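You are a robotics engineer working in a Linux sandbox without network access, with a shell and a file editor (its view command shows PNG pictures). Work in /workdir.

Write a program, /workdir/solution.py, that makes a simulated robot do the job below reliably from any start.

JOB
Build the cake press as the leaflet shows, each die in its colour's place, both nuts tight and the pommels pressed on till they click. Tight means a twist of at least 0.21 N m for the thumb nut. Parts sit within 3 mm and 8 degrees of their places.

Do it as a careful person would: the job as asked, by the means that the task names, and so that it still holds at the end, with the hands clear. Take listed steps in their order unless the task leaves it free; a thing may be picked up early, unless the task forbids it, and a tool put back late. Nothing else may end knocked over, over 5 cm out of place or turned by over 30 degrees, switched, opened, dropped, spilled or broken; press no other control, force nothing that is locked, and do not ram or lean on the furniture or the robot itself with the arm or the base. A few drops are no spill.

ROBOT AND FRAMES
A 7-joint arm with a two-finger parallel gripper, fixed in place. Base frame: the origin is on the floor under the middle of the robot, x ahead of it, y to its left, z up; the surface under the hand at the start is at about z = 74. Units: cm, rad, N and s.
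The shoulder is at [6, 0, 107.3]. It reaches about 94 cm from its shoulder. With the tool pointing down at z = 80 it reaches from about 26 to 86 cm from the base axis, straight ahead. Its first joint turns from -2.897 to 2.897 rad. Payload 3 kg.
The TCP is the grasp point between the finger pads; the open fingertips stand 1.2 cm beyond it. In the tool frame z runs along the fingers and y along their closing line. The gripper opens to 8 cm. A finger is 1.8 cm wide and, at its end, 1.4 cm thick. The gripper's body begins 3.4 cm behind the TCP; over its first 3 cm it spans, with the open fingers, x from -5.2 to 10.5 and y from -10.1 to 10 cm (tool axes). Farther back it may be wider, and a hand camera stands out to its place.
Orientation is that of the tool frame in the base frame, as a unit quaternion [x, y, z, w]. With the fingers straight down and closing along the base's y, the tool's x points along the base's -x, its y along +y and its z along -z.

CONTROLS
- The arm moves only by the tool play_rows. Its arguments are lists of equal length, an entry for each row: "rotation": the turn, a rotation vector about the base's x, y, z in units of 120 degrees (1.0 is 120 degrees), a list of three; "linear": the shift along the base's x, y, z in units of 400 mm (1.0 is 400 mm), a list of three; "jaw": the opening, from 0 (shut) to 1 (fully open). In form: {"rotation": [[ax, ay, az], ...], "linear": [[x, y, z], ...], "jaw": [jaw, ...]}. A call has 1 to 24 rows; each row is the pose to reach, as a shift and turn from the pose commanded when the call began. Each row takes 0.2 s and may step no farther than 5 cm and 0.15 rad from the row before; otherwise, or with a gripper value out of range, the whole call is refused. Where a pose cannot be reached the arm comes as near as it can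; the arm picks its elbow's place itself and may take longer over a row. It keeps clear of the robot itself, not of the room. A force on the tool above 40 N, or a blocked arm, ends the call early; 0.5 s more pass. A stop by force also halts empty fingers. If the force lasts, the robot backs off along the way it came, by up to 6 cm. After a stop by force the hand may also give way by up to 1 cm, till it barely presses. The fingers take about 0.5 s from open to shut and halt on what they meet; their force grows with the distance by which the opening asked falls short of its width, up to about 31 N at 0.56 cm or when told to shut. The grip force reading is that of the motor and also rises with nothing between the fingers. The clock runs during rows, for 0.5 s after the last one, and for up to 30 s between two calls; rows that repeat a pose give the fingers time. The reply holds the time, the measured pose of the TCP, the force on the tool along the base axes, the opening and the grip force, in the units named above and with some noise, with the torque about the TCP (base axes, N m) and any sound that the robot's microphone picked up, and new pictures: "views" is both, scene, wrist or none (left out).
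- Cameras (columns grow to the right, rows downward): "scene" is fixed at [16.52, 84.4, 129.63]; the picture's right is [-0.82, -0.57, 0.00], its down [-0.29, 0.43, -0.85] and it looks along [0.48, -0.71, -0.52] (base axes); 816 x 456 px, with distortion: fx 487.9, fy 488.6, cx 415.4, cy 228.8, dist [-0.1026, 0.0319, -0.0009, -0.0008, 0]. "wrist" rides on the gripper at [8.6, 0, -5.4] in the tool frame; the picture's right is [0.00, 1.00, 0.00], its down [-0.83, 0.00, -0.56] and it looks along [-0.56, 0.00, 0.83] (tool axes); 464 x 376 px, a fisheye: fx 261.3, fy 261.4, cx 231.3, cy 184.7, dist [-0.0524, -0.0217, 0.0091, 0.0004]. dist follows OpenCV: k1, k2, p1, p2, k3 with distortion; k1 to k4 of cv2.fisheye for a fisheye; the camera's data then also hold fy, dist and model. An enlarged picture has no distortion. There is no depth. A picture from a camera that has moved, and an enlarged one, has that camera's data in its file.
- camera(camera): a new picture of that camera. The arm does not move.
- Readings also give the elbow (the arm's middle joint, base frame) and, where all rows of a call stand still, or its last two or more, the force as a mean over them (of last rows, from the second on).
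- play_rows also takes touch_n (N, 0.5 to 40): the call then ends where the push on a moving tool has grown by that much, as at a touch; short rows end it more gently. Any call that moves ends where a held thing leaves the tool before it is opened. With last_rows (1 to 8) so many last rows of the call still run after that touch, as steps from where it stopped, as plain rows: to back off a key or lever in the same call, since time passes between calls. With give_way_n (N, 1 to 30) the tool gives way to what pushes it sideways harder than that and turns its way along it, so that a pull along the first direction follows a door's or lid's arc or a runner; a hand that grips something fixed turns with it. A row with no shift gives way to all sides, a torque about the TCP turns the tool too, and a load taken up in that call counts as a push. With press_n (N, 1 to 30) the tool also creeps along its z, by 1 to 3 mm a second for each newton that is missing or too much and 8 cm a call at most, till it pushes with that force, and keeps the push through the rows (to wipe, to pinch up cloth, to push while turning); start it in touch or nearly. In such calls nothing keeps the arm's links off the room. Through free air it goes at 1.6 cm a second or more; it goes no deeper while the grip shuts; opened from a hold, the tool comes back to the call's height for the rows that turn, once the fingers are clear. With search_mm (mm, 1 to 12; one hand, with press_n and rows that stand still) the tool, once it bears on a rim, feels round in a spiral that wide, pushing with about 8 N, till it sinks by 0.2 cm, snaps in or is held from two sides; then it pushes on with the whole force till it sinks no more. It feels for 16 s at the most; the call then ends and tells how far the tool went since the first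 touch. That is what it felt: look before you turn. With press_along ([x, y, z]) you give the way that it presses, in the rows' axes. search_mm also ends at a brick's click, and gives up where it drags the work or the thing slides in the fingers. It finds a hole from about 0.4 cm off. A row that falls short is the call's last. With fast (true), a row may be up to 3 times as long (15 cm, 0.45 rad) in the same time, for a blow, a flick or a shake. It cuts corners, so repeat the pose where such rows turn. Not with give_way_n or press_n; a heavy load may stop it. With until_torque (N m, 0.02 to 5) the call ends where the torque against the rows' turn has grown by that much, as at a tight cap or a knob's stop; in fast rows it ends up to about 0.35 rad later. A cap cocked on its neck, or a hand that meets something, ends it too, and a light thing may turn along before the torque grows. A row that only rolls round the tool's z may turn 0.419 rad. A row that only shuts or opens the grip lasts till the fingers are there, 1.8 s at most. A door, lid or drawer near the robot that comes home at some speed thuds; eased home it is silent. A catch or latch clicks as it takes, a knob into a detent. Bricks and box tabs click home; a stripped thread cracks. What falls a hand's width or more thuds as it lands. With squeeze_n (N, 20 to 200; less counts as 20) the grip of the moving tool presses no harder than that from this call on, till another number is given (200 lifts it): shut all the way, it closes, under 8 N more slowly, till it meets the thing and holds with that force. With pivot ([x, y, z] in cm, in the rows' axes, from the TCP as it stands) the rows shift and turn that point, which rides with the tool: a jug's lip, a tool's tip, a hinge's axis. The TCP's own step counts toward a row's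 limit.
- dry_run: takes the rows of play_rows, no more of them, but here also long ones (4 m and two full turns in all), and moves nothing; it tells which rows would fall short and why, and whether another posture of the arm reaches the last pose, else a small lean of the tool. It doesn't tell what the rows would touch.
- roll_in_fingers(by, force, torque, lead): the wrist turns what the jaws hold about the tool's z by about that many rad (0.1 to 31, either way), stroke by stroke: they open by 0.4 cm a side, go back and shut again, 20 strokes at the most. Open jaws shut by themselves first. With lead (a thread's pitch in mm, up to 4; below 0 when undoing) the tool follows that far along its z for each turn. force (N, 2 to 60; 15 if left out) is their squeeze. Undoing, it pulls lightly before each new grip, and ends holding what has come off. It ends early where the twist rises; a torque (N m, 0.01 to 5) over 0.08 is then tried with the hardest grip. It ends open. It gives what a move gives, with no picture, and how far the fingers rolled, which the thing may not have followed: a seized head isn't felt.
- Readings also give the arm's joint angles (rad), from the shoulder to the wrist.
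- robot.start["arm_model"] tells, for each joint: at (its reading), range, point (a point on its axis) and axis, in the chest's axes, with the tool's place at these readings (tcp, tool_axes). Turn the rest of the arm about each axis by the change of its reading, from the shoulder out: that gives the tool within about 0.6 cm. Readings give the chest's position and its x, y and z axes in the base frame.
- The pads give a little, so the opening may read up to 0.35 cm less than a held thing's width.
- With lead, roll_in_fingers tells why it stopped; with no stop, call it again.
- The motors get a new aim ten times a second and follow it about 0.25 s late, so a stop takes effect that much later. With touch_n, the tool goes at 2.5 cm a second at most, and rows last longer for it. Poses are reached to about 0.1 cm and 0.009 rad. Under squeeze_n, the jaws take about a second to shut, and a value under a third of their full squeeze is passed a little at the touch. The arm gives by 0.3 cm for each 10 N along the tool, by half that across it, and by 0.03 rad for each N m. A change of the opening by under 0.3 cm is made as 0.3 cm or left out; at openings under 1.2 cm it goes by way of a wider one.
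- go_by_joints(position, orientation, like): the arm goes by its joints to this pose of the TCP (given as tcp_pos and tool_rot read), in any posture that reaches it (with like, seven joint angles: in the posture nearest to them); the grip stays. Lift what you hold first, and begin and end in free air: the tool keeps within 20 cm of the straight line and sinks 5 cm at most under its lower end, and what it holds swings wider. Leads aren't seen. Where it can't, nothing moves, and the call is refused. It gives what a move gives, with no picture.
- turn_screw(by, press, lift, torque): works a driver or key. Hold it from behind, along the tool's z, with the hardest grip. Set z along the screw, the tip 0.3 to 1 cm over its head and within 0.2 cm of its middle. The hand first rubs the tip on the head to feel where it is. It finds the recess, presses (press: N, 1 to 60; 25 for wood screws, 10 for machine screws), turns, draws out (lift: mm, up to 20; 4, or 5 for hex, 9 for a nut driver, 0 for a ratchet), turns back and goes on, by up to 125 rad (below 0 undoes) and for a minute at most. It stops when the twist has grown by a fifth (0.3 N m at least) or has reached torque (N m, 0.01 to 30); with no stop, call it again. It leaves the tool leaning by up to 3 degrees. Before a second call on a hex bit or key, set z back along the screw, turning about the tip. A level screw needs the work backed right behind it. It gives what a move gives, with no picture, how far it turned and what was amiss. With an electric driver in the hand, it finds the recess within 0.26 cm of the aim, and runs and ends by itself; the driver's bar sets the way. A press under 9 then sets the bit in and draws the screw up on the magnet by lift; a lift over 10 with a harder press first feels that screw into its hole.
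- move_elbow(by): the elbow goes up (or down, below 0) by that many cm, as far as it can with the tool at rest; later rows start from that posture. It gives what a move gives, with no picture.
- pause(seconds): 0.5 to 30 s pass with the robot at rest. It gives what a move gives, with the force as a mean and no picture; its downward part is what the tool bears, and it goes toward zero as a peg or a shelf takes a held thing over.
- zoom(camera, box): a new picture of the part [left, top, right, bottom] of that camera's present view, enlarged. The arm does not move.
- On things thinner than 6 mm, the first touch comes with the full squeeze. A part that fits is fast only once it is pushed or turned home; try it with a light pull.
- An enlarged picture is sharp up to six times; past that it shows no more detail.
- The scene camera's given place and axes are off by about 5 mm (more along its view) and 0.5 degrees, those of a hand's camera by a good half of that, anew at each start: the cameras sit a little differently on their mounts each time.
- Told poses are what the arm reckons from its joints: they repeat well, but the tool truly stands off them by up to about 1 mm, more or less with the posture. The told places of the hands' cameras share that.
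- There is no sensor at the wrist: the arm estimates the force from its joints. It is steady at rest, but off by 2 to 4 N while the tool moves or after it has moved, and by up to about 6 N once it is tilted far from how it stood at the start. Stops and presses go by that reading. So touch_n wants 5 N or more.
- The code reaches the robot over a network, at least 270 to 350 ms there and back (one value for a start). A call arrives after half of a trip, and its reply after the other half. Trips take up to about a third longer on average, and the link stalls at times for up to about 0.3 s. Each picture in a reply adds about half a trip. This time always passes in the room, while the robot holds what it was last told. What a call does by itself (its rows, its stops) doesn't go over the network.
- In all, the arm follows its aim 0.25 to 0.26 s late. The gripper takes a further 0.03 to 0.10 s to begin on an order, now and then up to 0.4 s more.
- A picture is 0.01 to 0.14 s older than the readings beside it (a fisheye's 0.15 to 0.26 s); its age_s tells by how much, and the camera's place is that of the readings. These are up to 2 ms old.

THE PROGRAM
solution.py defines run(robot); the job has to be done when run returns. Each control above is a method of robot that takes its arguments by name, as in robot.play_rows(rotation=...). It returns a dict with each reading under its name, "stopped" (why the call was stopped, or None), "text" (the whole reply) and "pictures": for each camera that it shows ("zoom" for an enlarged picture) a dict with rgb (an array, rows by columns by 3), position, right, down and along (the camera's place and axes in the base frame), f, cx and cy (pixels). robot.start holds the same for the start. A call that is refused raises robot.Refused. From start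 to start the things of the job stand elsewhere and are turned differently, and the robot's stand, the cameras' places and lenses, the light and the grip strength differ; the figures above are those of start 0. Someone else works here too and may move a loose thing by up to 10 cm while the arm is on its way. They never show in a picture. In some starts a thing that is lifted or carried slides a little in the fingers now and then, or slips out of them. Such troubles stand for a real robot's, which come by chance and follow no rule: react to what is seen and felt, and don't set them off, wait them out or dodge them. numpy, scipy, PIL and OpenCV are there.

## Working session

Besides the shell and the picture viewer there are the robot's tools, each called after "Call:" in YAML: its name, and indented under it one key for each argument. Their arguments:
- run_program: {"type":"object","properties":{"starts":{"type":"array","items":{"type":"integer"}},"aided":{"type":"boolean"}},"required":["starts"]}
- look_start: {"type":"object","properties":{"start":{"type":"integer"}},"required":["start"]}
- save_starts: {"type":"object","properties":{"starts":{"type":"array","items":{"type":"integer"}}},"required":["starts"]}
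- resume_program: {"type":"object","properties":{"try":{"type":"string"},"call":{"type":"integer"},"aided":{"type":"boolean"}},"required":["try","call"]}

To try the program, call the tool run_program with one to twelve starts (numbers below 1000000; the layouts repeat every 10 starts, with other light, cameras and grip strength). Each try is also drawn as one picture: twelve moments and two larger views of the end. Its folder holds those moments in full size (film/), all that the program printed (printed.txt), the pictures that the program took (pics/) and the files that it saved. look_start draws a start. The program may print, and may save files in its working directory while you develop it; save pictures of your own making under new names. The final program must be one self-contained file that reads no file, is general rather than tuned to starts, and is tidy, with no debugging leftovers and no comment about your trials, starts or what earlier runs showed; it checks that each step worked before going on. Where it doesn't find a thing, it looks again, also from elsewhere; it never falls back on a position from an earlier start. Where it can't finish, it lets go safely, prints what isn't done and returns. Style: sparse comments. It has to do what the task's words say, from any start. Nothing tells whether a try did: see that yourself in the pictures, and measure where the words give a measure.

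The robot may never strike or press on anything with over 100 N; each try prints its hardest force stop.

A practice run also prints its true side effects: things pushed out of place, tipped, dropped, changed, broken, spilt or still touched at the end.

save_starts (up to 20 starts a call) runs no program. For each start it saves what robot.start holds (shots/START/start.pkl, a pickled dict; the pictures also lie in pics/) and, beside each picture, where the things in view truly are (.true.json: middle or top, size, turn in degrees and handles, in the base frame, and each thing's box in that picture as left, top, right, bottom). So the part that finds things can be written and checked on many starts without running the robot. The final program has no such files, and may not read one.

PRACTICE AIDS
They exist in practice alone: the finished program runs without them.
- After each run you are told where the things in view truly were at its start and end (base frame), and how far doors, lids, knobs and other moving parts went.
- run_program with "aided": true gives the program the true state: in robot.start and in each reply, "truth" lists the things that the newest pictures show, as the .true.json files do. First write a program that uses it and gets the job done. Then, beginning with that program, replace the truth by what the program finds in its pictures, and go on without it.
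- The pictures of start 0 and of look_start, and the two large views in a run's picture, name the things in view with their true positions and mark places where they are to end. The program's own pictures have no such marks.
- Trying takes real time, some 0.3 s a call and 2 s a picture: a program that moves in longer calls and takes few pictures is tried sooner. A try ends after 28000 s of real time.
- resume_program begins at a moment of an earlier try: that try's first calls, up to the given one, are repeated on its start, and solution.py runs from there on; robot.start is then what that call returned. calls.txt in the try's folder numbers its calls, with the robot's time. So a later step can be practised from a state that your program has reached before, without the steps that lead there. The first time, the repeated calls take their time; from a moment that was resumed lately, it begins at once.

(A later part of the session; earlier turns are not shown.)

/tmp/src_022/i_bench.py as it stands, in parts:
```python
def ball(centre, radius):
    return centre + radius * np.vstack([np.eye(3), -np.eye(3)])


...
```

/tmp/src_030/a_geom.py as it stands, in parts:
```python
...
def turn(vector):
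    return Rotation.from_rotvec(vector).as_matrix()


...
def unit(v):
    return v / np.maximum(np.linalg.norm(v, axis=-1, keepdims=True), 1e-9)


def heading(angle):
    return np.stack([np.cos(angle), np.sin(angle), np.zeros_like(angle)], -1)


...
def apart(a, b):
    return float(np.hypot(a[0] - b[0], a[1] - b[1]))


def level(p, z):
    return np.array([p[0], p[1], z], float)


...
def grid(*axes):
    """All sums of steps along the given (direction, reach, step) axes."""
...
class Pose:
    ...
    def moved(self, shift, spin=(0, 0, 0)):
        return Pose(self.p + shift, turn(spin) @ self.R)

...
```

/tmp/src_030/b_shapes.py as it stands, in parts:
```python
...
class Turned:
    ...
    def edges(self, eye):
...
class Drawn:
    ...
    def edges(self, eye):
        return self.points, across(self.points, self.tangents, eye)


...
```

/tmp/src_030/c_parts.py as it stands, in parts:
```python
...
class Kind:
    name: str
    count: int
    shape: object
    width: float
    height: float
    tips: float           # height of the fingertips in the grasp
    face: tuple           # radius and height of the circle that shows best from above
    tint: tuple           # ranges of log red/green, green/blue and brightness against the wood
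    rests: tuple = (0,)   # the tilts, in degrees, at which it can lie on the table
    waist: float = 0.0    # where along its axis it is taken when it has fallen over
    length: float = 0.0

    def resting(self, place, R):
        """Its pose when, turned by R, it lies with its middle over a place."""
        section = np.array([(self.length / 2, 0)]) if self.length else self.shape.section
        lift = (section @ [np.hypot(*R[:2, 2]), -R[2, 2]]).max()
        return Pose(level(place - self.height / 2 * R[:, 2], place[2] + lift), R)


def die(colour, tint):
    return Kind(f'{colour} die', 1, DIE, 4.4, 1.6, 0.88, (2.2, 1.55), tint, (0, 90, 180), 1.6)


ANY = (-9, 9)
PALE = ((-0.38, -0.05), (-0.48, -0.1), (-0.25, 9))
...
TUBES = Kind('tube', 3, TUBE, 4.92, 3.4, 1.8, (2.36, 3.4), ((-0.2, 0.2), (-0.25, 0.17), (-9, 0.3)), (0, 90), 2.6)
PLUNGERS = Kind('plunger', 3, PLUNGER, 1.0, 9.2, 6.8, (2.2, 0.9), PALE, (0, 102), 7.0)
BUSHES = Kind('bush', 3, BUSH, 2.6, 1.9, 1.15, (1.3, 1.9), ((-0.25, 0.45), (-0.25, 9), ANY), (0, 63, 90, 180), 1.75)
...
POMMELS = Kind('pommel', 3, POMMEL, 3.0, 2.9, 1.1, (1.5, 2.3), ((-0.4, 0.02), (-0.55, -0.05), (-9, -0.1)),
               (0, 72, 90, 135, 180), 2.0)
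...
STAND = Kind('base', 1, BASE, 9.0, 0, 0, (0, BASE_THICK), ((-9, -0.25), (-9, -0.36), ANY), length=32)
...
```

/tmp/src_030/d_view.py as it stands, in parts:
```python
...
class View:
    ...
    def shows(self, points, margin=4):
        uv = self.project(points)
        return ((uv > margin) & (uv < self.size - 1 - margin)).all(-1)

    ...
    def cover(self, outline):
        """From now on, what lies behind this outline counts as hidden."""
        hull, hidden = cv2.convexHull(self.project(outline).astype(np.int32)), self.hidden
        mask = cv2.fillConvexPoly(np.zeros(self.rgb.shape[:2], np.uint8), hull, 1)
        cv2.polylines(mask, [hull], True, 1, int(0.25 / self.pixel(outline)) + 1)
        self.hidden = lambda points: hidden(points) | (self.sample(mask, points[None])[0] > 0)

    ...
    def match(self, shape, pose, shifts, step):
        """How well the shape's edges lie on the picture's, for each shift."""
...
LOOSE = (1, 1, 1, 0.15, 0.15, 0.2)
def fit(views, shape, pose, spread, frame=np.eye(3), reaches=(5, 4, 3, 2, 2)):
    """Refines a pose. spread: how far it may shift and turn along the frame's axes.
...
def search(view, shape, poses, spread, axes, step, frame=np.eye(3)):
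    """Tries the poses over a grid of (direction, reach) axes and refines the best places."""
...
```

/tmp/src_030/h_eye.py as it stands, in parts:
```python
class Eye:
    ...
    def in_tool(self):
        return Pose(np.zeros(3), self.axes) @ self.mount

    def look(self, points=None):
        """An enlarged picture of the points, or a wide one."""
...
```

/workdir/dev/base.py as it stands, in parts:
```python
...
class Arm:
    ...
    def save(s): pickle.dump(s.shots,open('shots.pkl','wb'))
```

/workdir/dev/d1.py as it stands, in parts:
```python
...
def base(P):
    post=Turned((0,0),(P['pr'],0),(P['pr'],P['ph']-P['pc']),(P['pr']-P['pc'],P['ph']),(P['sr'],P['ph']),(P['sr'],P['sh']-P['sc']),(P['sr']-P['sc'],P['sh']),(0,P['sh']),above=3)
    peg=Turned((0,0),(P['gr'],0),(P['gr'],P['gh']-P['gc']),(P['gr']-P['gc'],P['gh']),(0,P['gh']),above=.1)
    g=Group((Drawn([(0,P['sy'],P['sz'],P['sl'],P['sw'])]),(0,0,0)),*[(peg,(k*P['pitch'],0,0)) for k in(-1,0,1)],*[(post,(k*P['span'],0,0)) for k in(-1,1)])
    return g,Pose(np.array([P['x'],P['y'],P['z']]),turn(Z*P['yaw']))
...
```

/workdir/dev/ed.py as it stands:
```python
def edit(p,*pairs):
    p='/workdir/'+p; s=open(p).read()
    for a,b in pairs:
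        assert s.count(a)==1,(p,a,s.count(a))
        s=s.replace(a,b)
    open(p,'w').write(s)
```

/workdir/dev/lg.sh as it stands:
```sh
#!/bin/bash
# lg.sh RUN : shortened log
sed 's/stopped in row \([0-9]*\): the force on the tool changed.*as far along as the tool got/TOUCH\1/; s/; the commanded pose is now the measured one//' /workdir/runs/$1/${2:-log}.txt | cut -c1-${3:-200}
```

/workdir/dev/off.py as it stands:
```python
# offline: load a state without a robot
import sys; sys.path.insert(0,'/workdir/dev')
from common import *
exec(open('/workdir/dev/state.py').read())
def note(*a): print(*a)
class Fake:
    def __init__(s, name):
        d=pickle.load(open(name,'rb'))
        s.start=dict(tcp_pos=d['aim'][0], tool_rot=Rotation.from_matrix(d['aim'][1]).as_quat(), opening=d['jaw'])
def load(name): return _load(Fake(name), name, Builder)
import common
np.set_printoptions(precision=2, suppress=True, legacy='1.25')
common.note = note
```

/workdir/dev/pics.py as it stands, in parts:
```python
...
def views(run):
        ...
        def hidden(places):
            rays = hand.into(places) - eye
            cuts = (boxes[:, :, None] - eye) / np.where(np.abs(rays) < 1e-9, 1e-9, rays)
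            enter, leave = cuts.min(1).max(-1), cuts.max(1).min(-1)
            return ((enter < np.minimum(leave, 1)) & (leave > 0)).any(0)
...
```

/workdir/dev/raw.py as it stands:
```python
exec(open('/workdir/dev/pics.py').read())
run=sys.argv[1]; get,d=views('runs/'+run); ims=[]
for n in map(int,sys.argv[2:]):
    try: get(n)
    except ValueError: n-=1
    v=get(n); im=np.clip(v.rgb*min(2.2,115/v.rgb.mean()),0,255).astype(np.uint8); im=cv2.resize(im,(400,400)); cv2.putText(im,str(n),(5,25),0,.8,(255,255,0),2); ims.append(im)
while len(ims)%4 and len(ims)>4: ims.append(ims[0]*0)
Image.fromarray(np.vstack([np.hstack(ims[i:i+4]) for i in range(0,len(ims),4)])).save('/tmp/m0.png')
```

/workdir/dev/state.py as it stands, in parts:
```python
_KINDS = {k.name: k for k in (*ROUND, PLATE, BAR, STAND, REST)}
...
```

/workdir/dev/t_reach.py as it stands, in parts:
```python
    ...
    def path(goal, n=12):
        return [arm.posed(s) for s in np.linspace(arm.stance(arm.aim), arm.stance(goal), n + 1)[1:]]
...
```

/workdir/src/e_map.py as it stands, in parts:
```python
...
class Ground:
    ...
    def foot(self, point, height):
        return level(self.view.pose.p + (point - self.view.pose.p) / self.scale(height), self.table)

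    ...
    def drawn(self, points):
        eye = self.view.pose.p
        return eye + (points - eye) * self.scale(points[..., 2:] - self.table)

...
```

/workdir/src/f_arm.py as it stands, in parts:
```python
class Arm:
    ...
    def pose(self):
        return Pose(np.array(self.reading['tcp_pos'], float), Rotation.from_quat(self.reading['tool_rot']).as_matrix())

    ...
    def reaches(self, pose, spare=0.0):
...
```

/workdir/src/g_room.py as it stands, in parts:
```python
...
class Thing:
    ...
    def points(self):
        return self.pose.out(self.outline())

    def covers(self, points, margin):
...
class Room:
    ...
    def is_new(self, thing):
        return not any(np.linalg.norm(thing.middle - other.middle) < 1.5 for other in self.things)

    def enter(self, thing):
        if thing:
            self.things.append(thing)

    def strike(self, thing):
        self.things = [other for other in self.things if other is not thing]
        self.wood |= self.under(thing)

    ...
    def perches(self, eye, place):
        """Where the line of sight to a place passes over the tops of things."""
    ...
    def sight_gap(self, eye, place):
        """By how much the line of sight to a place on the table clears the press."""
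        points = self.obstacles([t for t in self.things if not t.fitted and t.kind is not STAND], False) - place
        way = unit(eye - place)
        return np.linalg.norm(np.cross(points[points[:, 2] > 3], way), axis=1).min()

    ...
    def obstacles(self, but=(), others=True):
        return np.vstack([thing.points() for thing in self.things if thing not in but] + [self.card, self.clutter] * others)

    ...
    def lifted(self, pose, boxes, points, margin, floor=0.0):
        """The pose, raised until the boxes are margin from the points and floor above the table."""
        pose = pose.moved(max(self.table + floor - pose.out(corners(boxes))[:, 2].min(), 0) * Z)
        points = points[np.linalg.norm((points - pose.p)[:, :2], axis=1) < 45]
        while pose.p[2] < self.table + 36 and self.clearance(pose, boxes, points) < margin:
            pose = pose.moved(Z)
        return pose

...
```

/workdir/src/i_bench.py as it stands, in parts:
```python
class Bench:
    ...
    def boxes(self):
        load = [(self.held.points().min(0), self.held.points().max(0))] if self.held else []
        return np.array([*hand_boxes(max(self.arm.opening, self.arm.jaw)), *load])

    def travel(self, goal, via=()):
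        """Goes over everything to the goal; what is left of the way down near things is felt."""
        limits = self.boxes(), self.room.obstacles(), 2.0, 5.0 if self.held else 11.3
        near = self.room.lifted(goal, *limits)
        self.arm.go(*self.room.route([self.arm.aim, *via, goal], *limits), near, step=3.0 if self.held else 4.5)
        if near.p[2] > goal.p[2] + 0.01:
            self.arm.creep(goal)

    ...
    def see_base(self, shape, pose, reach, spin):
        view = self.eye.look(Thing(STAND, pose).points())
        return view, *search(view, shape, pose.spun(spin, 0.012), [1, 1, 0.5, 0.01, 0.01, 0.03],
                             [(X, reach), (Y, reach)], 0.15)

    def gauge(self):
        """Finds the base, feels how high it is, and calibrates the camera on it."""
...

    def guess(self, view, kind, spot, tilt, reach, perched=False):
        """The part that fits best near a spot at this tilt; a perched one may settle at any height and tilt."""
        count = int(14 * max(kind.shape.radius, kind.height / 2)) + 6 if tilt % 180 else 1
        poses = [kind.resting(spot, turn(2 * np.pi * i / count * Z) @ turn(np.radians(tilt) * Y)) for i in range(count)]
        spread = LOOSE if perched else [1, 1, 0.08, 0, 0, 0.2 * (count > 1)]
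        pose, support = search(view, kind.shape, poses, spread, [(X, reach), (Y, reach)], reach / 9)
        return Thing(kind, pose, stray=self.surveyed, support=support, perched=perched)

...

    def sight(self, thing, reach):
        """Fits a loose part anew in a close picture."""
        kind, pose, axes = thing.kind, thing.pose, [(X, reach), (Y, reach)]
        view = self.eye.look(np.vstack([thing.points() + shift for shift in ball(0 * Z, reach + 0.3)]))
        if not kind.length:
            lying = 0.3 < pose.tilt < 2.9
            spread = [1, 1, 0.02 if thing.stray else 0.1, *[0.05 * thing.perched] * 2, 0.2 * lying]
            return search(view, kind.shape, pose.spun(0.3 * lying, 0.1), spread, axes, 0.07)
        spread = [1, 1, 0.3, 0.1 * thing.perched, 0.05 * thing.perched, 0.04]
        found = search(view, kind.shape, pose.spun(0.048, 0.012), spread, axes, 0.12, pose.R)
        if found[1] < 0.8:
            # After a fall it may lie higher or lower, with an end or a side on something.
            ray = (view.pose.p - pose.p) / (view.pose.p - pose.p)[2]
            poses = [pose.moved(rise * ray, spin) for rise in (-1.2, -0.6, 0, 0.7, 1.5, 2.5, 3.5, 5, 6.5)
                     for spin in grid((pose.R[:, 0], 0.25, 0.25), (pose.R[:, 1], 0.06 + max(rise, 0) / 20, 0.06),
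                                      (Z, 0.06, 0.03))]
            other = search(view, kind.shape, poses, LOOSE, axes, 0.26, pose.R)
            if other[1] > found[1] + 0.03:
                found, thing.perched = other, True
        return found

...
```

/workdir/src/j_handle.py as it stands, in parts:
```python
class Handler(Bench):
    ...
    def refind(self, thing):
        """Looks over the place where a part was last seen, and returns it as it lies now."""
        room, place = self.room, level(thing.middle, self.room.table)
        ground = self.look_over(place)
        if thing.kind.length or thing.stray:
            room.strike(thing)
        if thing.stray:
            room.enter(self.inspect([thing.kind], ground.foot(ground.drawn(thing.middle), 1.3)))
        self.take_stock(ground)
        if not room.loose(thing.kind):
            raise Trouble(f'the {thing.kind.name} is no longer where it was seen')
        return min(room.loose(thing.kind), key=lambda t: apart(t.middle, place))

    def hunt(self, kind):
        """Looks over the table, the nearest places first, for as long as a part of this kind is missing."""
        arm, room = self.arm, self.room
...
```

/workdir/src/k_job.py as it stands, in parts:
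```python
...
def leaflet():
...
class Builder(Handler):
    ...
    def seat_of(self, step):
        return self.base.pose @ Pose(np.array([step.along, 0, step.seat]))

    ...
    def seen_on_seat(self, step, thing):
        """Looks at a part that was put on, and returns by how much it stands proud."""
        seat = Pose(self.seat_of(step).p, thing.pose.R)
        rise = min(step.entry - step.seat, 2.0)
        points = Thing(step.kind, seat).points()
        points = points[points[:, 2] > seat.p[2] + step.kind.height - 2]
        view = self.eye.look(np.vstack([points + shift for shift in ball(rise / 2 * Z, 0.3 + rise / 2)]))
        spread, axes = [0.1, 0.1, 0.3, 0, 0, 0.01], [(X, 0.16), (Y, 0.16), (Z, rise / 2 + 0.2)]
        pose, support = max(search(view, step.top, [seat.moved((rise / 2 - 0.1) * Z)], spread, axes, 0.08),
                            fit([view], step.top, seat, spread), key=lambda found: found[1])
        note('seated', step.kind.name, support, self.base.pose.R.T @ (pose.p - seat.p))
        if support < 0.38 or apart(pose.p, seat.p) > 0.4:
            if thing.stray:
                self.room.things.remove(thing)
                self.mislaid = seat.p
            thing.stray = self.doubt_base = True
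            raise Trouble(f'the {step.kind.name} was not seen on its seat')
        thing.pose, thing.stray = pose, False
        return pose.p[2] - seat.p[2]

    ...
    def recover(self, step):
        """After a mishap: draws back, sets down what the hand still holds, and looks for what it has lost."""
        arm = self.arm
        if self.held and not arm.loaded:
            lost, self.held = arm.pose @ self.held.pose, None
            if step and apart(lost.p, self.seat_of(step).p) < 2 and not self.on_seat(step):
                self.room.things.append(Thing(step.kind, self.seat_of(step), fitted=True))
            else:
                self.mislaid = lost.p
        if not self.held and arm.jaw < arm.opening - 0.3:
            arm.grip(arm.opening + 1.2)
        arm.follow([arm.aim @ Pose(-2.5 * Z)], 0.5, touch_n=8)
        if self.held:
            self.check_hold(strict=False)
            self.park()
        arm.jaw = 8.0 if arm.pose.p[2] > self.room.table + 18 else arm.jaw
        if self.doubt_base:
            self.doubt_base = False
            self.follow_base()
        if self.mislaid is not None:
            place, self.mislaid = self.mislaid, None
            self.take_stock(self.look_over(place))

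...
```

View /tmp/m0.png

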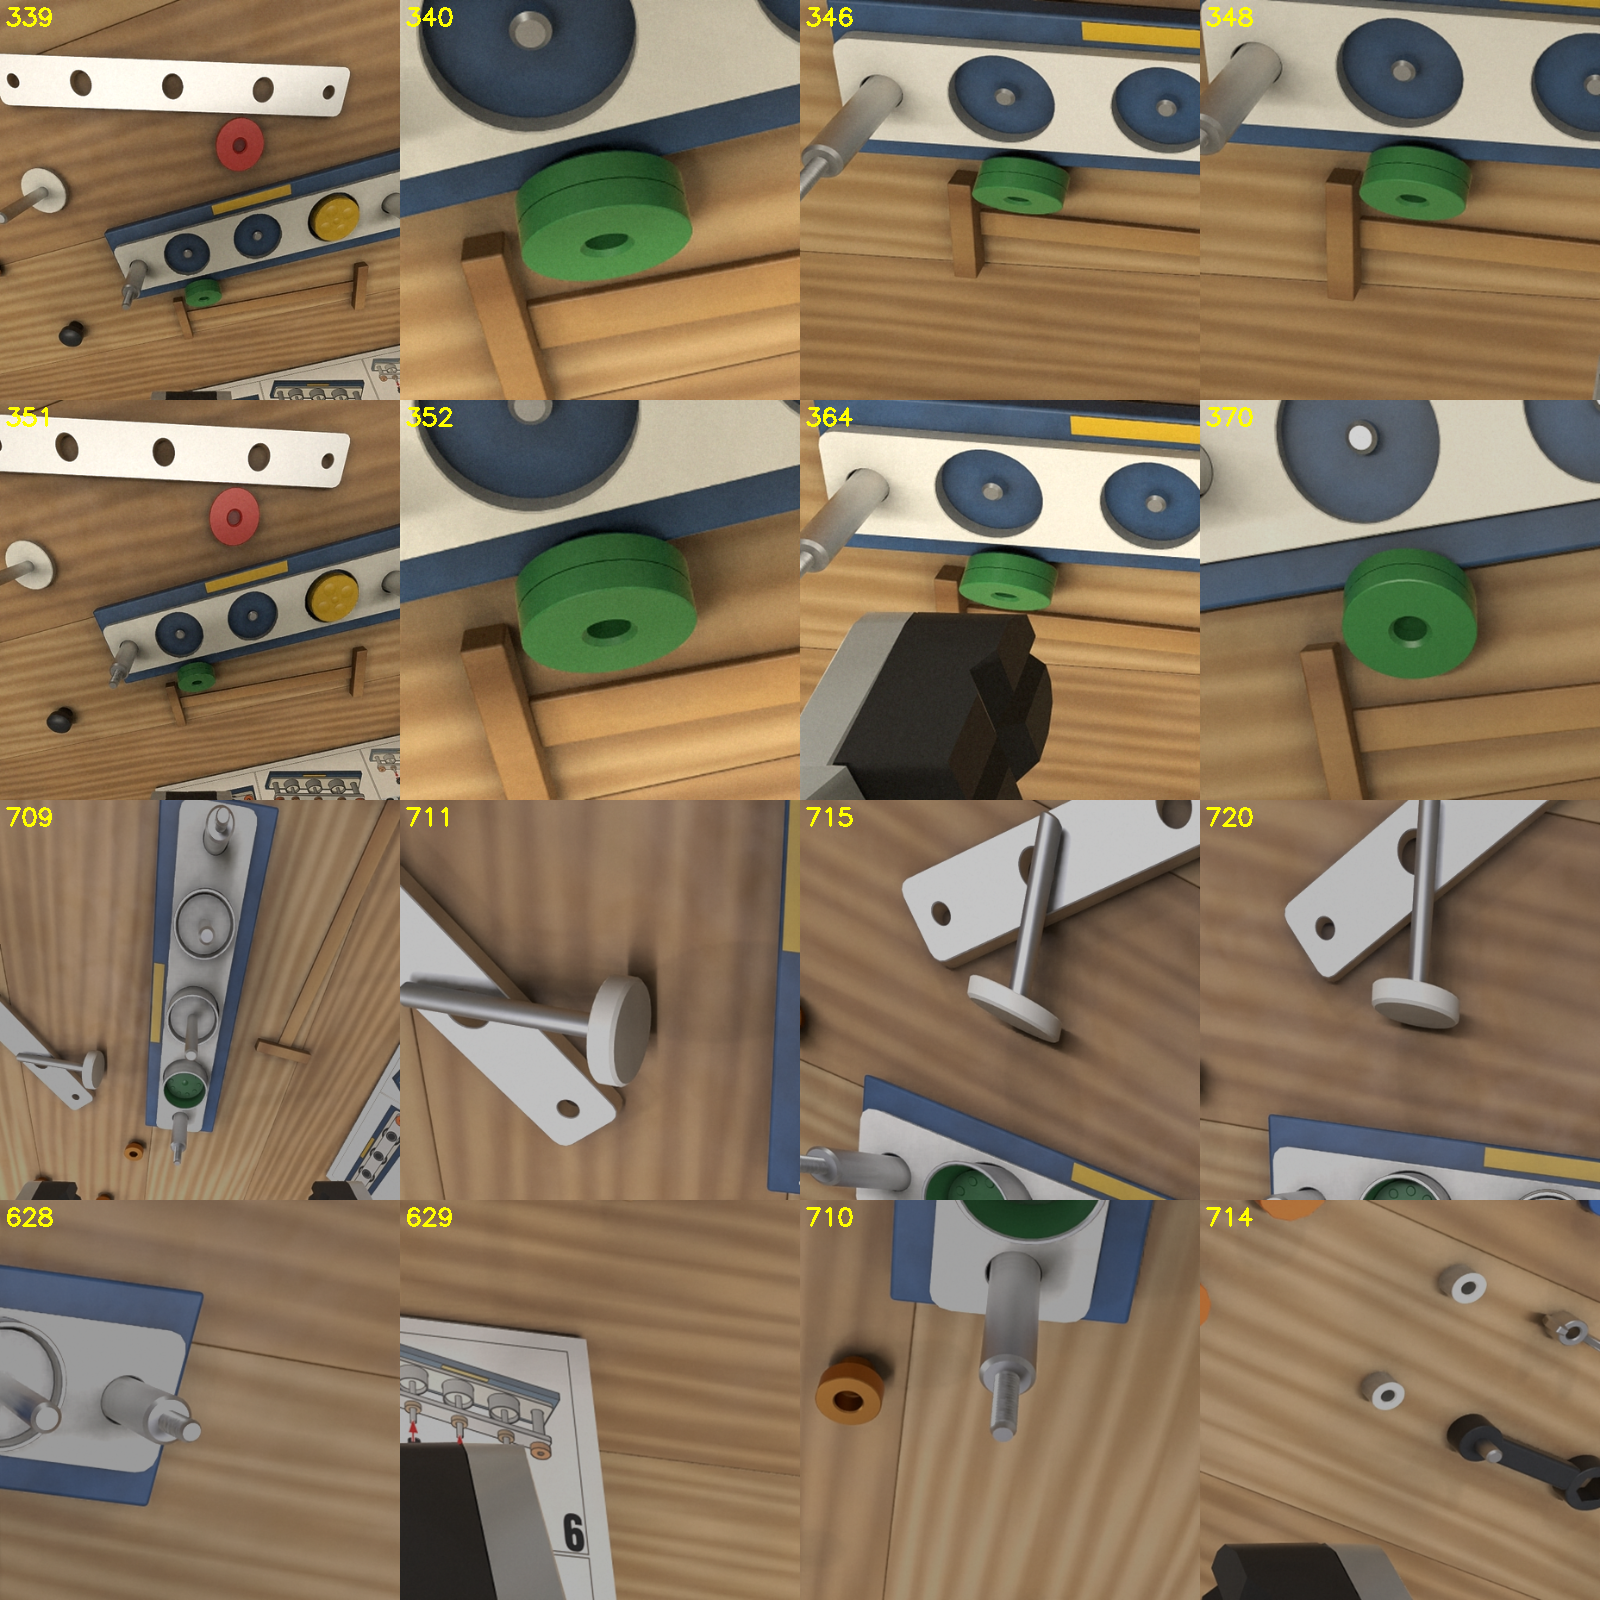

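```bash
cd /workdir; cat > dev/strayset.py <<'E'
exec(open('/workdir/dev/pics.py').read())
common.note=lambda *a:None
def nums(s): return np.array(re.findall(r'-?[\d.]+',s),float)
def cases(runs):
    out=[]
    for run in runs:
        truth=None; st=None
        for l in open(f'/workdir/runs/{run}/log.txt'):
            n=int(l.split()[0][1:])
            if ' STEP ' in l: st=l.split()[-1]
            elif ' INJECT at' in l: at=nums(l.split('at')[1]); kind=leaflet()[int(st[5:7])].kind
            elif ' TRUTH ' in l: truth=nums(l.split('TRUTH')[1]).reshape(-1,4); tk=kind
            elif ' grip ' in l and truth is not None: truth=None
            elif ' inspect ' in l and truth is not None and l.rstrip().endswith(f'[{tk.name}]'):
                place=nums(l.split('inspect')[1].split(']')[0])
                out.append((run,n,st,tk.name,place,truth))
    return out
_G={}
def setup(c):
    run,n,st,name,place,truth=c
    if run not in _G: _G[run]=views('/workdir/runs/'+run)[0]
    b=load(f'/workdir/runs/{run}/{st}'); v=_G[run](n); kind=_KINDS[name]
    b.room.things=[t for t in b.room.things if t.fitted or t.kind is not kind]
    loose=[t for t in truth if not any(np.linalg.norm(x.middle-t[:3])<1 for x in b.room.things)]
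    seen=[t for t in loose if v.shows(t[None,:3],30)[0] and not v.hidden(t[None,:3])[0] and np.linalg.norm(np.cross(t[:3]-place-1.3*Z,unit(v.pose.p-place-1.3*Z)))<max(2.5,kind.height/2+.5)]
    return b,v,kind,place,(seen[0] if seen else None)
if __name__=='__main__':
    C=cases(sys.argv[1:]); pos=0
    for c in C:
        b,v,kind,place,t=setup(c)
        if t is not None: pos+=1; print(c[:4],t)
    print(len(C),pos)
E
python dev/strayset.py 031_start31 031_start36 031_start37 | awk '{k=$1 $3 $NF $(NF-1); if(!(k in s)){s[k]=1; print} }'; dev/lg.sh 031_start31 log 200 | grep -A1 "INJECT\|TRUTH" | grep "TRUTH\|INJECT" | cut -c1-150 | head -40
```

```text
('031_start31', 148, 'state01.pkl', 'red die') [56.8 -7.7 75.6 23. ]
('031_start31', 230, 'state03.pkl', 'green die') [56.2 -9.8 74.8  0. ]
('031_start31', 291, 'state05.pkl', 'tube') [70.5  0.3 76.4 20. ]
('031_start31', 373, 'state06.pkl', 'tube') [ 55.4 -13.3  75.7   0. ]
('031_start31', 416, 'state07.pkl', 'plunger') [46.8 -7.8 75.8 96. ]
('031_start31', 641, 'state08.pkl', 'plunger') [71.2  0.2 78.6  0. ]
('031_start31', 644, 'state08.pkl', 'plunger') [46.8 -7.8 75.8 96. ]
('031_start31', 770, 'state09.pkl', 'plunger') [ 49.5  -9.1  75.4 102. ]
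('031_start31', 929, 'state11.pkl', 'bush') [ 54.1 -10.6  75.1  62. ]
('031_start31', 1101, 'state12.pkl', 'bush') [52.9 -4.4 75.1 62. ]
('031_start31', 1165, 'state13.pkl', 'bush') [ 56.5 -23.5  74.9   0. ]
('031_start31', 1368, 'state16.pkl', 'pommel') [ 72.  -10.5  75.4 180. ]
('031_start36', 265, 'state02.pkl', 'yellow die') [ 42.2 -35.3  75.4  19. ]
('031_start36', 340, 'state03.pkl', 'green die') [ 39.6 -57.4  75.8 148. ]
('031_start37', 161, 'state01.pkl', 'red die') [60.7 18.  75.6 25. ]
('031_start37', 221, 'state02.pkl', 'yellow die') [58.2 18.1 74.8  0. ]
('031_start37', 278, 'state03.pkl', 'green die') [60.4  2.7 74.8  0. ]
('031_start37', 393, 'state05.pkl', 'tube') [75.  17.4 75.7  0. ]
('031_start37', 460, 'state06.pkl', 'tube') [ 56.9   2.9  76.3 164. ]
('031_start37', 573, 'state08.pkl', 'plunger') [50.3 17.1 75.9 95. ]
('031_start37', 711, 'state09.pkl', 'plunger') [53.1  0.9 75.9 95. ]
177 91
#121 INJECT at [59.43 -7.675 81.209]
#124 TRUTH [[[56.8 -7.7 75.6] 23]]
#223 INJECT at [55.557 -12.627 83.176]
#226 TRUTH [[[56.2 -9.8 74.8] 0]]
#284 INJECT at [71.693 0.544 82.198]
#287 TRUTH [[[70.5 0.3 76.4] 20] [[83.1 24.3 75.7] 0] [[63.5 -7.6 77.3] 0]]
#366 INJECT at [55.142 -15.553 83.335]
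#369 TRUTH [[[63.4 0.2 77.3] 0] [[55.4 -13.3 75.7] 0] [[63.5 -7.6 77.3] 0]]
#409 INJECT at [57.45 -7.724 89.188]
#412 TRUTH [[[46.8 -7.8 75.8] 96] [[64.8 -36.8 78.6] 0] [[73.6 -26.5 78.6] 0]]
#634 INJECT at [69.557 0.448 89.098]
#637 TRUTH [[[46.8 -7.8 75.8] 96] [[71.2 0.2 78.6] 0] [[63.5 -7.6 81.8] 0]]
#743 INJECT at [63.176 -15.347 89.729]
#746 TRUTH [[[49.5 -9.1 75.4] 102] [[63.2 0.3 81.8] 0] [[63.5 -7.6 81.8] 0]]
#918 INJECT at [53.797 -9.086 85.818]
#921 TRUTH [[[54.1 -10.6 75.1] 62] [[59.3 -39 74.9] 0] [[54.2 -49.3 74.9] 0]]
#1088 INJECT at [56.223 -3.582 85.457]
#1091 TRUTH [[[63.5 -7.5 82.8] 0] [[52.9 -4.4 75.1] 62] [[54.2 -49.3 74.9] 0]]
#1152 INJECT at [56.202 -21.081 81.866]
#1155 TRUTH [[[63.5 -7.5 82.8] 0] [[63.3 0.4 82.8] 0] [[56.5 -23.5 74.9] 0]]
#1195 INJECT at [71.13 6.266 85.993]
#1198 TRUTH []
#1326 INJECT at [67.369 -7.437 90.755]
#1329 TRUTH [[[72 -10.5 75.4] 180]]
#1445 INJECT at [74.476 -7.052 86.32]
#1448 TRUTH [[[63.5 -7.5 86.7] 1]]
#1521 INJECT at [55.62 -17.012 85.451]
#1524 TRUTH [[[63.5 -7.5 86.7] 1]]
```

```bash
cd /workdir; sed -i "s/^__name__='x'; exec(open('\/workdir\/dev\/strayset.py').read()); /exec(open('\/workdir\/dev\/strayset.py').read().split('if __name__')[0]); /" /tmp/exp1.py; time python /tmp/exp1.py "old(b,v,kind,place)" "variant(b,v,kind,place)"
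```

```text
old(b,v,kind,place) first 41 any 43 of 91 time 11.1
  miss 31:416:plu96(-1,0) 31:419:plu96(-1,0) 31:422:plu96(-1,0) 31:428:plu96(-1,0) 31:435:plu96(-1,0) 31:641:plu0(-1,0) 31:770:plu102(-1,0) 31:781:plu102(1,0.6) 31:791:plu102(-1,0) 31:796:plu102(-1,0) 31:805:plu102(-1,0) 31:824:plu102(-1,0) 36:340:gre148(-1,0) 36:341:gre148(-1,0) 36:352:gre148(-1,0) 36:353:gre148(-1,0.61) 36:354:gre148(-1,0) 36:358:gre148(-1,0.64) 36:380:gre148(-1,0) 36:381:gre148(-1,0) 36:382:gre148(-1,0) 36:392:gre148(-1,0) 36:393:gre148(-1,0) 36:394:gre148(-1,0) 36:398:gre148(-1,0.63) 36:410:gre148(-1,0) 36:411:gre148(-1,0) 36:412:gre148(-1,0) 36:416:gre148(1,0.61) 36:422:gre148(-1,0) 36:423:gre148(-1,0) 36:424:gre148(-1,0) 36:434:gre148(-1,0) 36:435:gre148(-1,0) 36:436:gre148(-1,0) 36:446:gre148(-1,0) 36:447:gre148(-1,0) 36:448:gre148(-1,0) 36:452:gre148(-1,0.63) 36:458:gre148(-1,0) 36:459:gre148(-1,0) 36:460:gre148(-1,0) 37:221:yel0(-1,0) 37:224:yel0(-1,0) 37:393:tub0(-1,0) 37:460:tub164(-1,0) 37:475:tub164(-1,0) 37:476:tub164(-1,0) 37:711:plu95(-1,0) 37:715:plu95(-1,0)
Still running in the background as job /tmp/bash_jobs.1000/79d6b4083762 (pid 10769).
```

```bash
cat /tmp/bash_jobs.1000/79d6b4083762/stdout | cut -c1-1500; cat /tmp/bash_jobs.1000/79d6b4083762/stderr; cat /tmp/bash_jobs.1000/79d6b4083762/rc; ps aux | grep exp1 | head
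```

```text
old(b,v,kind,place) first 41 any 43 of 91 time 11.1
  miss 31:416:plu96(-1,0) 31:419:plu96(-1,0) 31:422:plu96(-1,0) 31:428:plu96(-1,0) 31:435:plu96(-1,0) 31:641:plu0(-1,0) 31:770:plu102(-1,0) 31:781:plu102(1,0.6) 31:791:plu102(-1,0) 31:796:plu102(-1,0) 31:805:plu102(-1,0) 31:824:plu102(-1,0) 36:340:gre148(-1,0) 36:341:gre148(-1,0) 36:352:gre148(-1,0) 36:353:gre148(-1,0.61) 36:354:gre148(-1,0) 36:358:gre148(-1,0.64) 36:380:gre148(-1,0) 36:381:gre148(-1,0) 36:382:gre148(-1,0) 36:392:gre148(-1,0) 36:393:gre148(-1,0) 36:394:gre148(-1,0) 36:398:gre148(-1,0.63) 36:410:gre148(-1,0) 36:411:gre148(-1,0) 36:412:gre148(-1,0) 36:416:gre148(1,0.61) 36:422:gre148(-1,0) 36:423:gre148(-1,0) 36:424:gre148(-1,0) 36:434:gre148(-1,0) 36:435:gre148(-1,0) 36:436:gre148(-1,0) 36:446:gre148(-1,0) 36:447:gre148(-1,0) 36:448:gre148(-1,0) 36:452:gre148(-1,0.63) 36:458:gre148(-1,0) 36:459:gre148(-1,0) 36:460:gre148(-1,0) 37:221:yel0(-1,0) 37:224:yel0(-1,0) 37:393:tub0(-1,0) 37:460:tub164(-1,0) 37:475:tub164(-1,0) 37:476:tub164(-1,0) 37:711:plu95(-1,0) 37:715:plu95(-1,0)
variant(b,v,kind,place) first 68 any 74 of 91 time 6.0
  miss 31:416:plu96(-1,0) 31:419:plu96(-1,0) 31:422:plu96(-1,0) 31:428:plu96(-1,0) 31:435:plu96(-1,0) 31:641:plu0(-1,0) 31:777:plu102(-1,0) 31:781:plu102(-1,0.61) 31:791:plu102(-1,0) 31:796:plu102(-1,0) 31:805:plu102(-1,0) 31:824:plu102(-1,0) 36:341:gre148(1,0.63) 36:370:gre148(-1,0.74) 36:374:gre148(1,0.6) 36:393:gre148(1,0.64) 36:422:gre148(1,0.65) 36:448:gre148(1,0.64) 36:460:gre148(1,0.65) 37:393:tub0(-1,0) 37:573:plu95(-1,0) 37:711:plu95(-1,0) 37:715:plu95(-1,0)

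real	13m10.935s
user	25m51.382s
sys	0m1.376s
0
agent    10807  0.0  0.0   4320  2644 ?        S    14:50   0:00 grep exp1
```

```bash
cd /workdir; python - <<'E'
import sys; sys.path.insert(0,'/workdir/dev'); from ed import edit
s=open('/workdir/src/i_bench.py').read()
a=s.index("    def guess(self, view, kind, spot, tilt, reach, perched=False):"); b=s.index("    def sight(self, thing, reach):")
s=s[:a]+'''    def flat_guesses(self, view, kind, place, tilts, reach):
        """For each tilt, the part that fits best on the table near a place."""
        for tilt in np.radians(tilts):
            poses = kind.postures(place, tilt, 14)
            pose, support = search(view, kind.shape, poses, [1, 1, 0.08, 0, 0, 0.2 * (len(poses) > 1)],
                                   [(X, reach), (Y, reach)], reach / 9)
            yield Thing(kind, pose, stray=self.surveyed, support=support)

    def perched_guesses(self, view, kind, place, reach):
        """The parts that fit best at any tilt, on the table or on the things in the line of sight to a place."""
        shifts, rough, tried = grid((X, reach, 0.25), (Y, reach, 0.25)), [], []
        for spot in (place + 0.3 * Z, *self.room.perches(view.pose.p, place)):
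            for pose in (pose for tilt in np.linspace(0, np.pi, 13) for pose in kind.postures(spot, tilt, 9)):
                scores = view.match(kind.shape, pose, shifts, 0.25)
                rough.append((scores.max(), pose.moved(shifts[scores.argmax()])))
        for _, pose in sorted(rough, key=lambda found: -found[0]):
            if len(tried) < 10 and not any(np.linalg.norm(pose.p - other.p) < 0.4 * kind.height
                                           and pose.R[:, 2] @ other.R[:, 2] > 0.93 for other in tried):
                tried.append(pose)
                pose, support = fit([view], kind.shape, pose, LOOSE, reaches=(14, 9, 5, 3, 2, 2))
                yield Thing(kind, pose, stray=True, support=support, perched=True)

    def likeliest(self, things, view):
        """The guesses that are no known things, by how many more of their edges show than chance would give."""
        def evidence(thing):
            chance = 0.55 if thing.perched else 1 if self.base.covers(thing.pose.p, -0.5) else 0.45
            return (thing.support - chance) * len(view.edges(thing.kind.shape, thing.pose)[0])

        note('  ranked', [(t.kind.name, round(np.degrees(t.pose.tilt)), round(t.support, 2), round(evidence(t)), *['^'] * t.perched, t.middle) for t in sorted(things, key=evidence, reverse=True)[:3]])
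        return sorted((t for t in things if evidence(t) > 15 and self.room.is_new(t)), key=evidence, reverse=True)

    def cross_check(self, view, things):
        """Fits guesses anew with a second picture from one side, which tells how high they lie."""
        arm, room, home, middle = self.arm, self.room, self.arm.aim, things[0].middle
        hands = [home.moved(9 * way) for way in heading(np.arange(8) * np.pi / 4)]
        hand = max(hands, key=lambda h: (arm.reaches(h, 1), min(room.sight_gap(h.out(self.eye.in_tool.p), middle), 3),
                                         -apart(h.out(-6 * X), middle)))
        self.travel(room.lifted(hand, self.boxes(), room.obstacles(), 3))
        other = self.eye.look(np.vstack([t.points() + shift for t in things for shift in ball(0 * Z, 1.2)]))
        self.travel(home)
        for thing in things:
            shape, views = thing.kind.shape, (view, other)
            shifts = grid((unit(view.pose.p - thing.middle), 2.4 * thing.perched, 0.15))
            pose = thing.pose.moved(shifts[other.match(shape, thing.pose, shifts, 0.15).argmax()])
            thing.pose, _ = fit(views, shape, pose, LOOSE if thing.perched else [1, 1, 0.08, 0, 0, 0])
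            thing.support = np.mean([fit([v], shape, thing.pose, [0.05] * 3 + [0] * 3)[1] for v in views])
        return self.likeliest(things, view)

    def inspect(self, kinds, place, least=0.45):
        """Looks closely at a place on the table and returns the part that is there, or None.
        At first all parts stand upright; one that turns up later may lie any way up, and on other things."""
        stray = self.surveyed
        reach = max(1.5, kinds[0].height / 4) if stray else 0.9
        view = self.eye.look(np.vstack([ball(place + k.height / 2 * Z, 0.9 + k.shape.radius) for k in kinds]
                                       + [ball(place + k.height * Z, 1.4) for k in kinds]
                                       + [ball(place + Z, reach + k.size + k.lead) for k in kinds if stray]))
        note('inspect', place, [k.name for k in kinds])
        things = self.likeliest([thing for kind in kinds for thing in
                                 self.flat_guesses(view, kind, place, kind.rests if stray else (0,), reach)], view)
        if stray and not (things and things[0].support > 0.8):
            things += [thing for kind in kinds for thing in self.perched_guesses(view, kind, place, reach)]
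            things = self.likeliest(things, view)[:6]
            things = things and self.cross_check(view, things)
        return things[0] if things and things[0].support > least else None

'''+s[b:]
open('/workdir/src/i_bench.py','w').write(s)
edit('src/c_parts.py',
("""    length: float = 0.0

""","""    length: float = 0.0
    lead: float = 0.0     # how far along its axis its middle lies from its bulk

    @property
    def size(self):
        return max(self.shape.radius, self.height / 2)

"""),
("""        return Pose(level(place - self.height / 2 * R[:, 2], place[2] + lift), R)
""","""        return Pose(level(place - self.height / 2 * R[:, 2], place[2] + lift), R)

    def postures(self, place, tilt, fineness):
        \"\"\"Its poses at a tilt, turned all round, with its bulk over a place.\"\"\"
        spins = np.linspace(0, 2 * np.pi, int((fineness * self.size + 8) * np.sin(tilt)) + 1, endpoint=False)
        turns = [turn(spin * Z) @ turn(tilt * Y) for spin in spins]
        return [self.resting(place + self.lead * level(R[:, 2], 0), R) for R in turns]
"""),
("PALE, (0, 102), 7.0)","PALE, (0, 102), 7.0, lead=2.4)"))
edit('src/j_handle.py',
("""        if thing.kind.length or thing.stray:
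            room.strike(thing)
        if thing.stray:
            room.enter(self.inspect([thing.kind], ground.foot(ground.drawn(thing.middle), 1.3)))
""","""        if thing.stray:
            thing.pose, thing.support = self.sight(thing, 0.7)
            note('again', thing.kind.name, thing.support, thing.middle, np.degrees(thing.pose.tilt))
        if thing.kind.length or (thing.stray and thing.support < (0.6 if thing.perched else 0.8)):
            room.strike(thing)
            if thing.stray:
                bulk = thing.middle - thing.kind.lead * thing.pose.R[:, 2]
                room.enter(self.inspect([thing.kind], ground.foot(ground.drawn(bulk), 1.3)))
"""))
edit('src/k_job.py',
("if support < 0.38 or apart(pose.p, seat.p) > 0.4:",
 "if support < (0.4 if step.kind is POMMELS else 0.52) or apart(pose.p, seat.p) > 0.4 or pose.p[2] < seat.p[2] - 0.3:"),
("Thing(step.kind, self.seat_of(step), fitted=True))","Thing(step.kind, self.seat_of(step), fitted=True, stray=True))"))
edit('src/i_bench.py',
("""        view = self.eye.look(Thing(STAND, pose).points())
""","""        view = self.eye.look(Thing(STAND, pose).points())
        for thing in self.room.things:
            if thing.fitted:
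                view.cover(thing.points())
"""))
E
for r in runs/02[6-9]* runs/03*; do grep -H " seated " $r/log.txt; done | python -c "
import sys,re
import collections
R=collections.defaultdict(list)
for l in sys.stdin:
    m=re.search(r'runs/(\S+)/log.txt:#(\d+) seated (.*?) ([\d.]+) \[(.*)\]',l); s=float(m[4]); z=float(m[5].split()[2])
    if s>0.44: R[m[3]].append((z,s,m[1],m[2]))
for k,v in R.items(): print(k,'lowest z',sorted(v)[:2],'lowest support',sorted(v,key=lambda x:x[1])[:2])
"
cat > /tmp/exp2.py <<'E'
import os; os.environ['OMP_NUM_THREADS']='1'; os.environ['OPENBLAS_NUM_THREADS']='1'
import sys; ARGS=sys.argv[1:]
exec(open('/workdir/dev/strayset.py').read().split('if __name__')[0]); cv2.setNumThreads(1)
import time, multiprocessing as mp
def ok(t,truth,v):
    d=t.middle-truth[:3]; w=unit(v.pose.p-truth[:3]); tilt=np.degrees(t.pose.tilt)
    dt=min(abs(tilt-truth[3]),abs(180-tilt-truth[3])) if t.kind is TUBES else abs(tilt-truth[3])
    return np.linalg.norm(np.cross(d,w))<(0.9 if t.kind is PLUNGERS else 0.5) and abs(d@w)<2.4 and dt<9
def job(c):
    b,v,kind,place,truth=setup(c)
    if truth is None: return None
    t0=time.time(); reach=max(1.5,kind.height/4)
    things=b.likeliest(list(b.flat_guesses(v,kind,place,kind.rests,reach)),v)
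    if not(things and things[0].support>.8): things=b.likeliest(things+list(b.perched_guesses(v,kind,place,reach)),v)[:6]
    rank=next((i for i,t in enumerate(things) if ok(t,truth,v)),-1)
    return c[0][-2:],c[1],kind.name,truth[3],rank,round(things[rank].support,2) if things else 0,time.time()-t0,round(apart(place,truth),1)
C=cases(ARGS)
with mp.get_context('fork').Pool(2) as p: R=[r for r in p.map(job,C,4) if r]
print('first',sum(r[4]==0 for r in R),'any',sum(r[4]>=0 for r in R),'of',len(R),'time',np.mean([r[6] for r in R]).round(1))
print('  miss',' '.join(f'{r[0]}:{r[1]}:{r[2][:3]}{r[3]:.0f}({r[4]},{r[5]},d{r[7]})' for r in R if r[4]!=0))
E
time python /tmp/exp2.py 031_start31 031_start36 031_start37
```

```text
bed plate lowest z [(-0.045, 0.973, '031_start36', '225'), (-0.04, 0.996, '030_start34', '110')] lowest support [(0.022, 0.94, '030_start33', '95'), (-0.034, 0.943, '027_start19', '126')]
red die lowest z [(-0.449, 0.461, '031_start36', '242'), (-0.067, 0.722, '027_start8', '125')] lowest support [(-0.449, 0.461, '031_start36', '242'), (-0.067, 0.722, '027_start8', '125')]
yellow die lowest z [(-0.075, 0.87, '027_start19', '172'), (-0.052, 0.882, '028_start23', '196')] lowest support [(-0.017, 0.807, '030_start38', '190'), (0.002, 0.826, '030_start39', '186')]
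green die lowest z [(-0.081, 0.885, '030_start35', '260'), (-0.072, 0.924, '030_start36', '249')] lowest support [(-0.081, 0.885, '030_start35', '260'), (0.009, 0.888, '031_start31', '256')]
tube lowest z [(-0.109, 0.705, '028_start23', '234'), (-0.104, 0.809, '030_start35', '321')] lowest support [(0.053, 0.546, '027_start14', '182'), (-0.019, 0.675, '030_start35', '278')]
plunger lowest z [(-0.108, 0.998, '030_start36', '386'), (-0.05, 0.973, '029_start29', '360')] lowest support [(-0.003, 0.923, '030_start33', '388'), (0.03, 0.925, '027_start16', '385')]
guide bar lowest z [(-0.01, 0.724, '028_start23', '498'), (-0.002, 0.653, '030_start35', '454')] lowest support [(0.082, 0.617, '030_start33', '449'), (0.026, 0.651, '029_start21', '399')]
bush lowest z [(-0.032, 0.765, '029_start20', '542'), (-0.028, 0.771, '030_start36', '467')] lowest support [(0.02, 0.711, '029_start27', '528'), (0.06, 0.715, '030_start31', '440')]
thumb nut lowest z [(-0.101, 0.965, '029_start21', '694'), (-0.072, 0.985, '030_start36', '633')] lowest support [(0.073, 0.933, '027_start16', '579'), (0.088, 0.934, '030_start39', '532')]
pommel lowest z [(-0.074, 0.663, '029_start21', '716'), (-0.068, 0.818, '029_start21', '816')] lowest support [(0.128, 0.514, '027_start8', '468'), (0.139, 0.529, '028_start22', '600')]
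first 75 any 80 of 91 time 6.2
  miss 31:416:plu96(-1,0,d4.0) 31:419:plu96(-1,0,d4.0) 31:422:plu96(-1,0,d4.3) 31:428:plu96(-1,0,d4.3) 31:641:plu0(-1,0.63,d4.1) 31:644:plu96(-1,0,d3.3) 31:791:plu102(-1,0,d2.1) 31:824:plu102(-1,0,d0.3) 36:370:gre148(-1,0.74,d0.1) 36:374:gre148(2,0.61,d0.1) 36:394:gre148(1,0.63,d0.3) 36:436:gre148(1,0.65,d0.2) 36:448:gre148(1,0.64,d0.2) 36:460:gre148(1,0.66,d0.2) 37:573:plu95(-1,0,d2.1) 37:715:plu95(-1,0,d3.4)
real	4m46.058s
user	9m23.975s
sys	0m1.562s
```

```bash
cd /workdir; python - <<'E'
import sys; sys.path.insert(0,'/workdir/dev'); from ed import edit
edit('src/k_job.py',
("        if support < (0.4 if step.kind is POMMELS else 0.52) or apart(pose.p, seat.p) > 0.4 or pose.p[2] < seat.p[2] - 0.3:",
 """        least = 0.52 if thing.stray and step.kind is not POMMELS else 0.4
        if support < least or apart(pose.p, seat.p) > 0.4 or pose.p[2] < seat.p[2] - 0.3:"""))
E
python dev/raw.py 031_start31 415 416 419 641 644 791 824 770; cp /tmp/m0.png /tmp/m1.png; python dev/raw.py 031_start37 572 573 393 460; python -c "
from PIL import Image
import numpy as np
Image.fromarray(np.vstack([np.array(Image.open(f)) for f in ('/tmp/m1.png','/tmp/m0.png')])).save('/tmp/m0.png')"; dev/lg.sh 031_start31 log 220 | sed -n '/STEP state11/,/STEP state12/p' | grep -v "ranked\|grip" | head -70
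```

```text
#908 STEP state11.pkl
#913 sight bush 0.897 [-0.094 -0.062 -0.002] [0 -0 0] [15 0 -0]
#918 hold bush 0.971 [-0.012 0 2.301] [0.013 -0.003 0.002] [-0.055 0.014 0] 2.51
#918 INJECT at [53.797 -9.086 85.818]
#921 TRUTH [[[54.1 -10.6 75.1] 62] [[59.3 -39 74.9] 0] [[54.2 -49.3 74.9] 0]]
#921 TROUBLE the part slipped out of the fingers
#925 inspect [59.26 -7.506 74.07] [bush]
#929 inspect [54.236 -10.466 74.07] [bush]
#935 inspect [54.045 -10.557 74.07] [bush]
#941 sight bush 0.774 [-0.084 -0.024 0.018] [-0 0 -0.016] [12.541 -0.04 6.596]
#946 hold bush 0.665 [1.481 -0.013 0.953] [0.03 -0.013 -0.096] [0.081 -1.271 0] 2.51
#946 park [43.432 -10.516 74.755] 62.962 63 [12.67 0.347 7.992]
#949 hold bush 0.642 [1.466 -0.015 0.963] [-0.015 -0.002 0.01] [-0.006 0.136 -0] 2.51
#950 set down [0.017 0.033 -0.02] TOUCH11 [-0.571 0.403 0.239 2.564 -0.401 0.342 0.093]
#955 inspect [44.195 -10.493 74.07] [bush]
#961 sight bush 0.564 [0.002 0.001 0.013] [0 -0 -0.151] [19.782 0 -0]
#966 hold bush 0.762 [1.649 -0.001 0.731] [0.062 -0.001 -0.09] [-0.322 -0.26 0] 2.45
#966 park [42.531 -10.397 74.76] 63.131 63 [20.072 -0.044 0.498]
#969 hold bush 0.761 [1.656 0.001 0.727] [0.007 0.002 -0.004] [-0.263 0.096 0.001] 2.45
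#970 set down [-0.07 -0.02 -0.017] TOUCH12 [-0.487 0.384 0.129 2.658 -0.431 0.124 -0.028]
#975 inspect [43.209 -10.318 74.07] [bush]
#981 sight bush 0.607 [-0.019 0.019 0.013] [0 -0 -0.207] [19.256 0 -0]
#986 hold bush 0.775 [1.662 -0.015 0.705] [0.119 -0.019 -0.127] [0.353 -0.28 0.001] 2.45
#986 park [41.637 -10.513 74.759] 63.102 63 [19.566 -0.035 0.499]
#989 hold bush 0.761 [1.663 -0.014 0.702] [0.001 0.001 -0.002] [0.326 -0.017 0] 2.45
#990 set down [-0.031 -0.015 -0.038] TOUCH12 [-0.513 0.377 0.133 2.681 -0.478 0.106 0.016]
#995 inspect [42.359 -10.442 74.07] [bush]
#1001 sight bush 0.682 [-0.033 0.03 0.033] [0 -0 0.01] [19.798 0 -0]
#1006 hold bush 0.78 [1.638 -0.001 0.76] [0.068 -0.009 -0.063] [0.029 -0.254 0] 2.45
#1006 park [40.751 -10.578 74.762] 63.238 63 [20.383 -0.038 0.499]
#1009 hold bush 0.765 [1.634 -0.006 0.762] [-0.004 -0.005 0.003] [0.059 0.041 -0] 2.45
#1010 set down [-0.038 -0.05 -0.029] TOUCH12 [-0.539 0.367 0.136 2.702 -0.534 0.099 0.044]
#1015 inspect [41.472 -10.543 74.07] [bush]
#1021 sight bush 0.655 [-0.017 0.011 0.031] [0 -0 -0.079] [20.263 0 -0]
#1026 hold bush 0.779 [1.659 -0.012 0.72] [0.079 -0.009 -0.082] [0.104 -0.302 -0] 2.45
#1026 park [39.835 -10.647 74.754] 62.936 63 [20.523 0 0]
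#1029 hold bush 0.783 [1.663 -0.009 0.715] [0.004 0.003 -0.005] [-0.01 -0.062 0] 2.45
#1030 set down [-0.034 0.015 -0.026] TOUCH12 [-0.565 0.365 0.127 2.717 -0.656 0.08 0.138]
#1036 inspect [40.562 -10.546 74.07] [bush]
#1042 sight bush 0.646 [0.014 -0.077 -0.005] [0 -0 -0.258] [20.87 -3.047 39.459]
#1047 hold bush 0.967 [0.388 -0.001 1.884] [-0.148 -0.005 0.13] [-0.108 -0.947 -0] 2.45
#1047 park [39.829 -10.658 74.073] 0.258 0 [112.095 22.443 1.595]
#1050 hold bush 0.96 [0.394 -0.002 1.878] [0.006 -0.001 -0.007] [0.076 -0.034 -0] 2.45
#1051 set down [0.098 -0.027 -0.028] TOUCH11 [-1.148 0.421 0.656 2.684 0.22 0.346 -2.368]
#1053 TROUBLE the bush could not be stood upright
#1058 inspect [39.782 -10.641 74.07] [bush]
#1064 sight bush 0.925 [-0.066 -0.004 0.041] [0 -0 0] [15 0 -0]
#1069 hold bush 0.984 [0.01 -0.017 2.321] [0.051 -0.01 -0.04] [-0.012 -0.019 -0] 2.48
#1071 hold bush 0.954 [-0.001 -0.021 2.334] [-0.011 -0.004 0.013] [0.038 0.074 -0] 2.48
#1071 target bush 0.903 [0.034 0.032 0.006] [-0.009 -0.046 -0.006] 41.519
#1075 lowered bush 0.036 [0.022 0.025 0.036] [-1.9 0.6 0.5]
#1078 seated bush 0.737 [-0.026 0.03 0.076]
#1078 STEP state12.pkl
```

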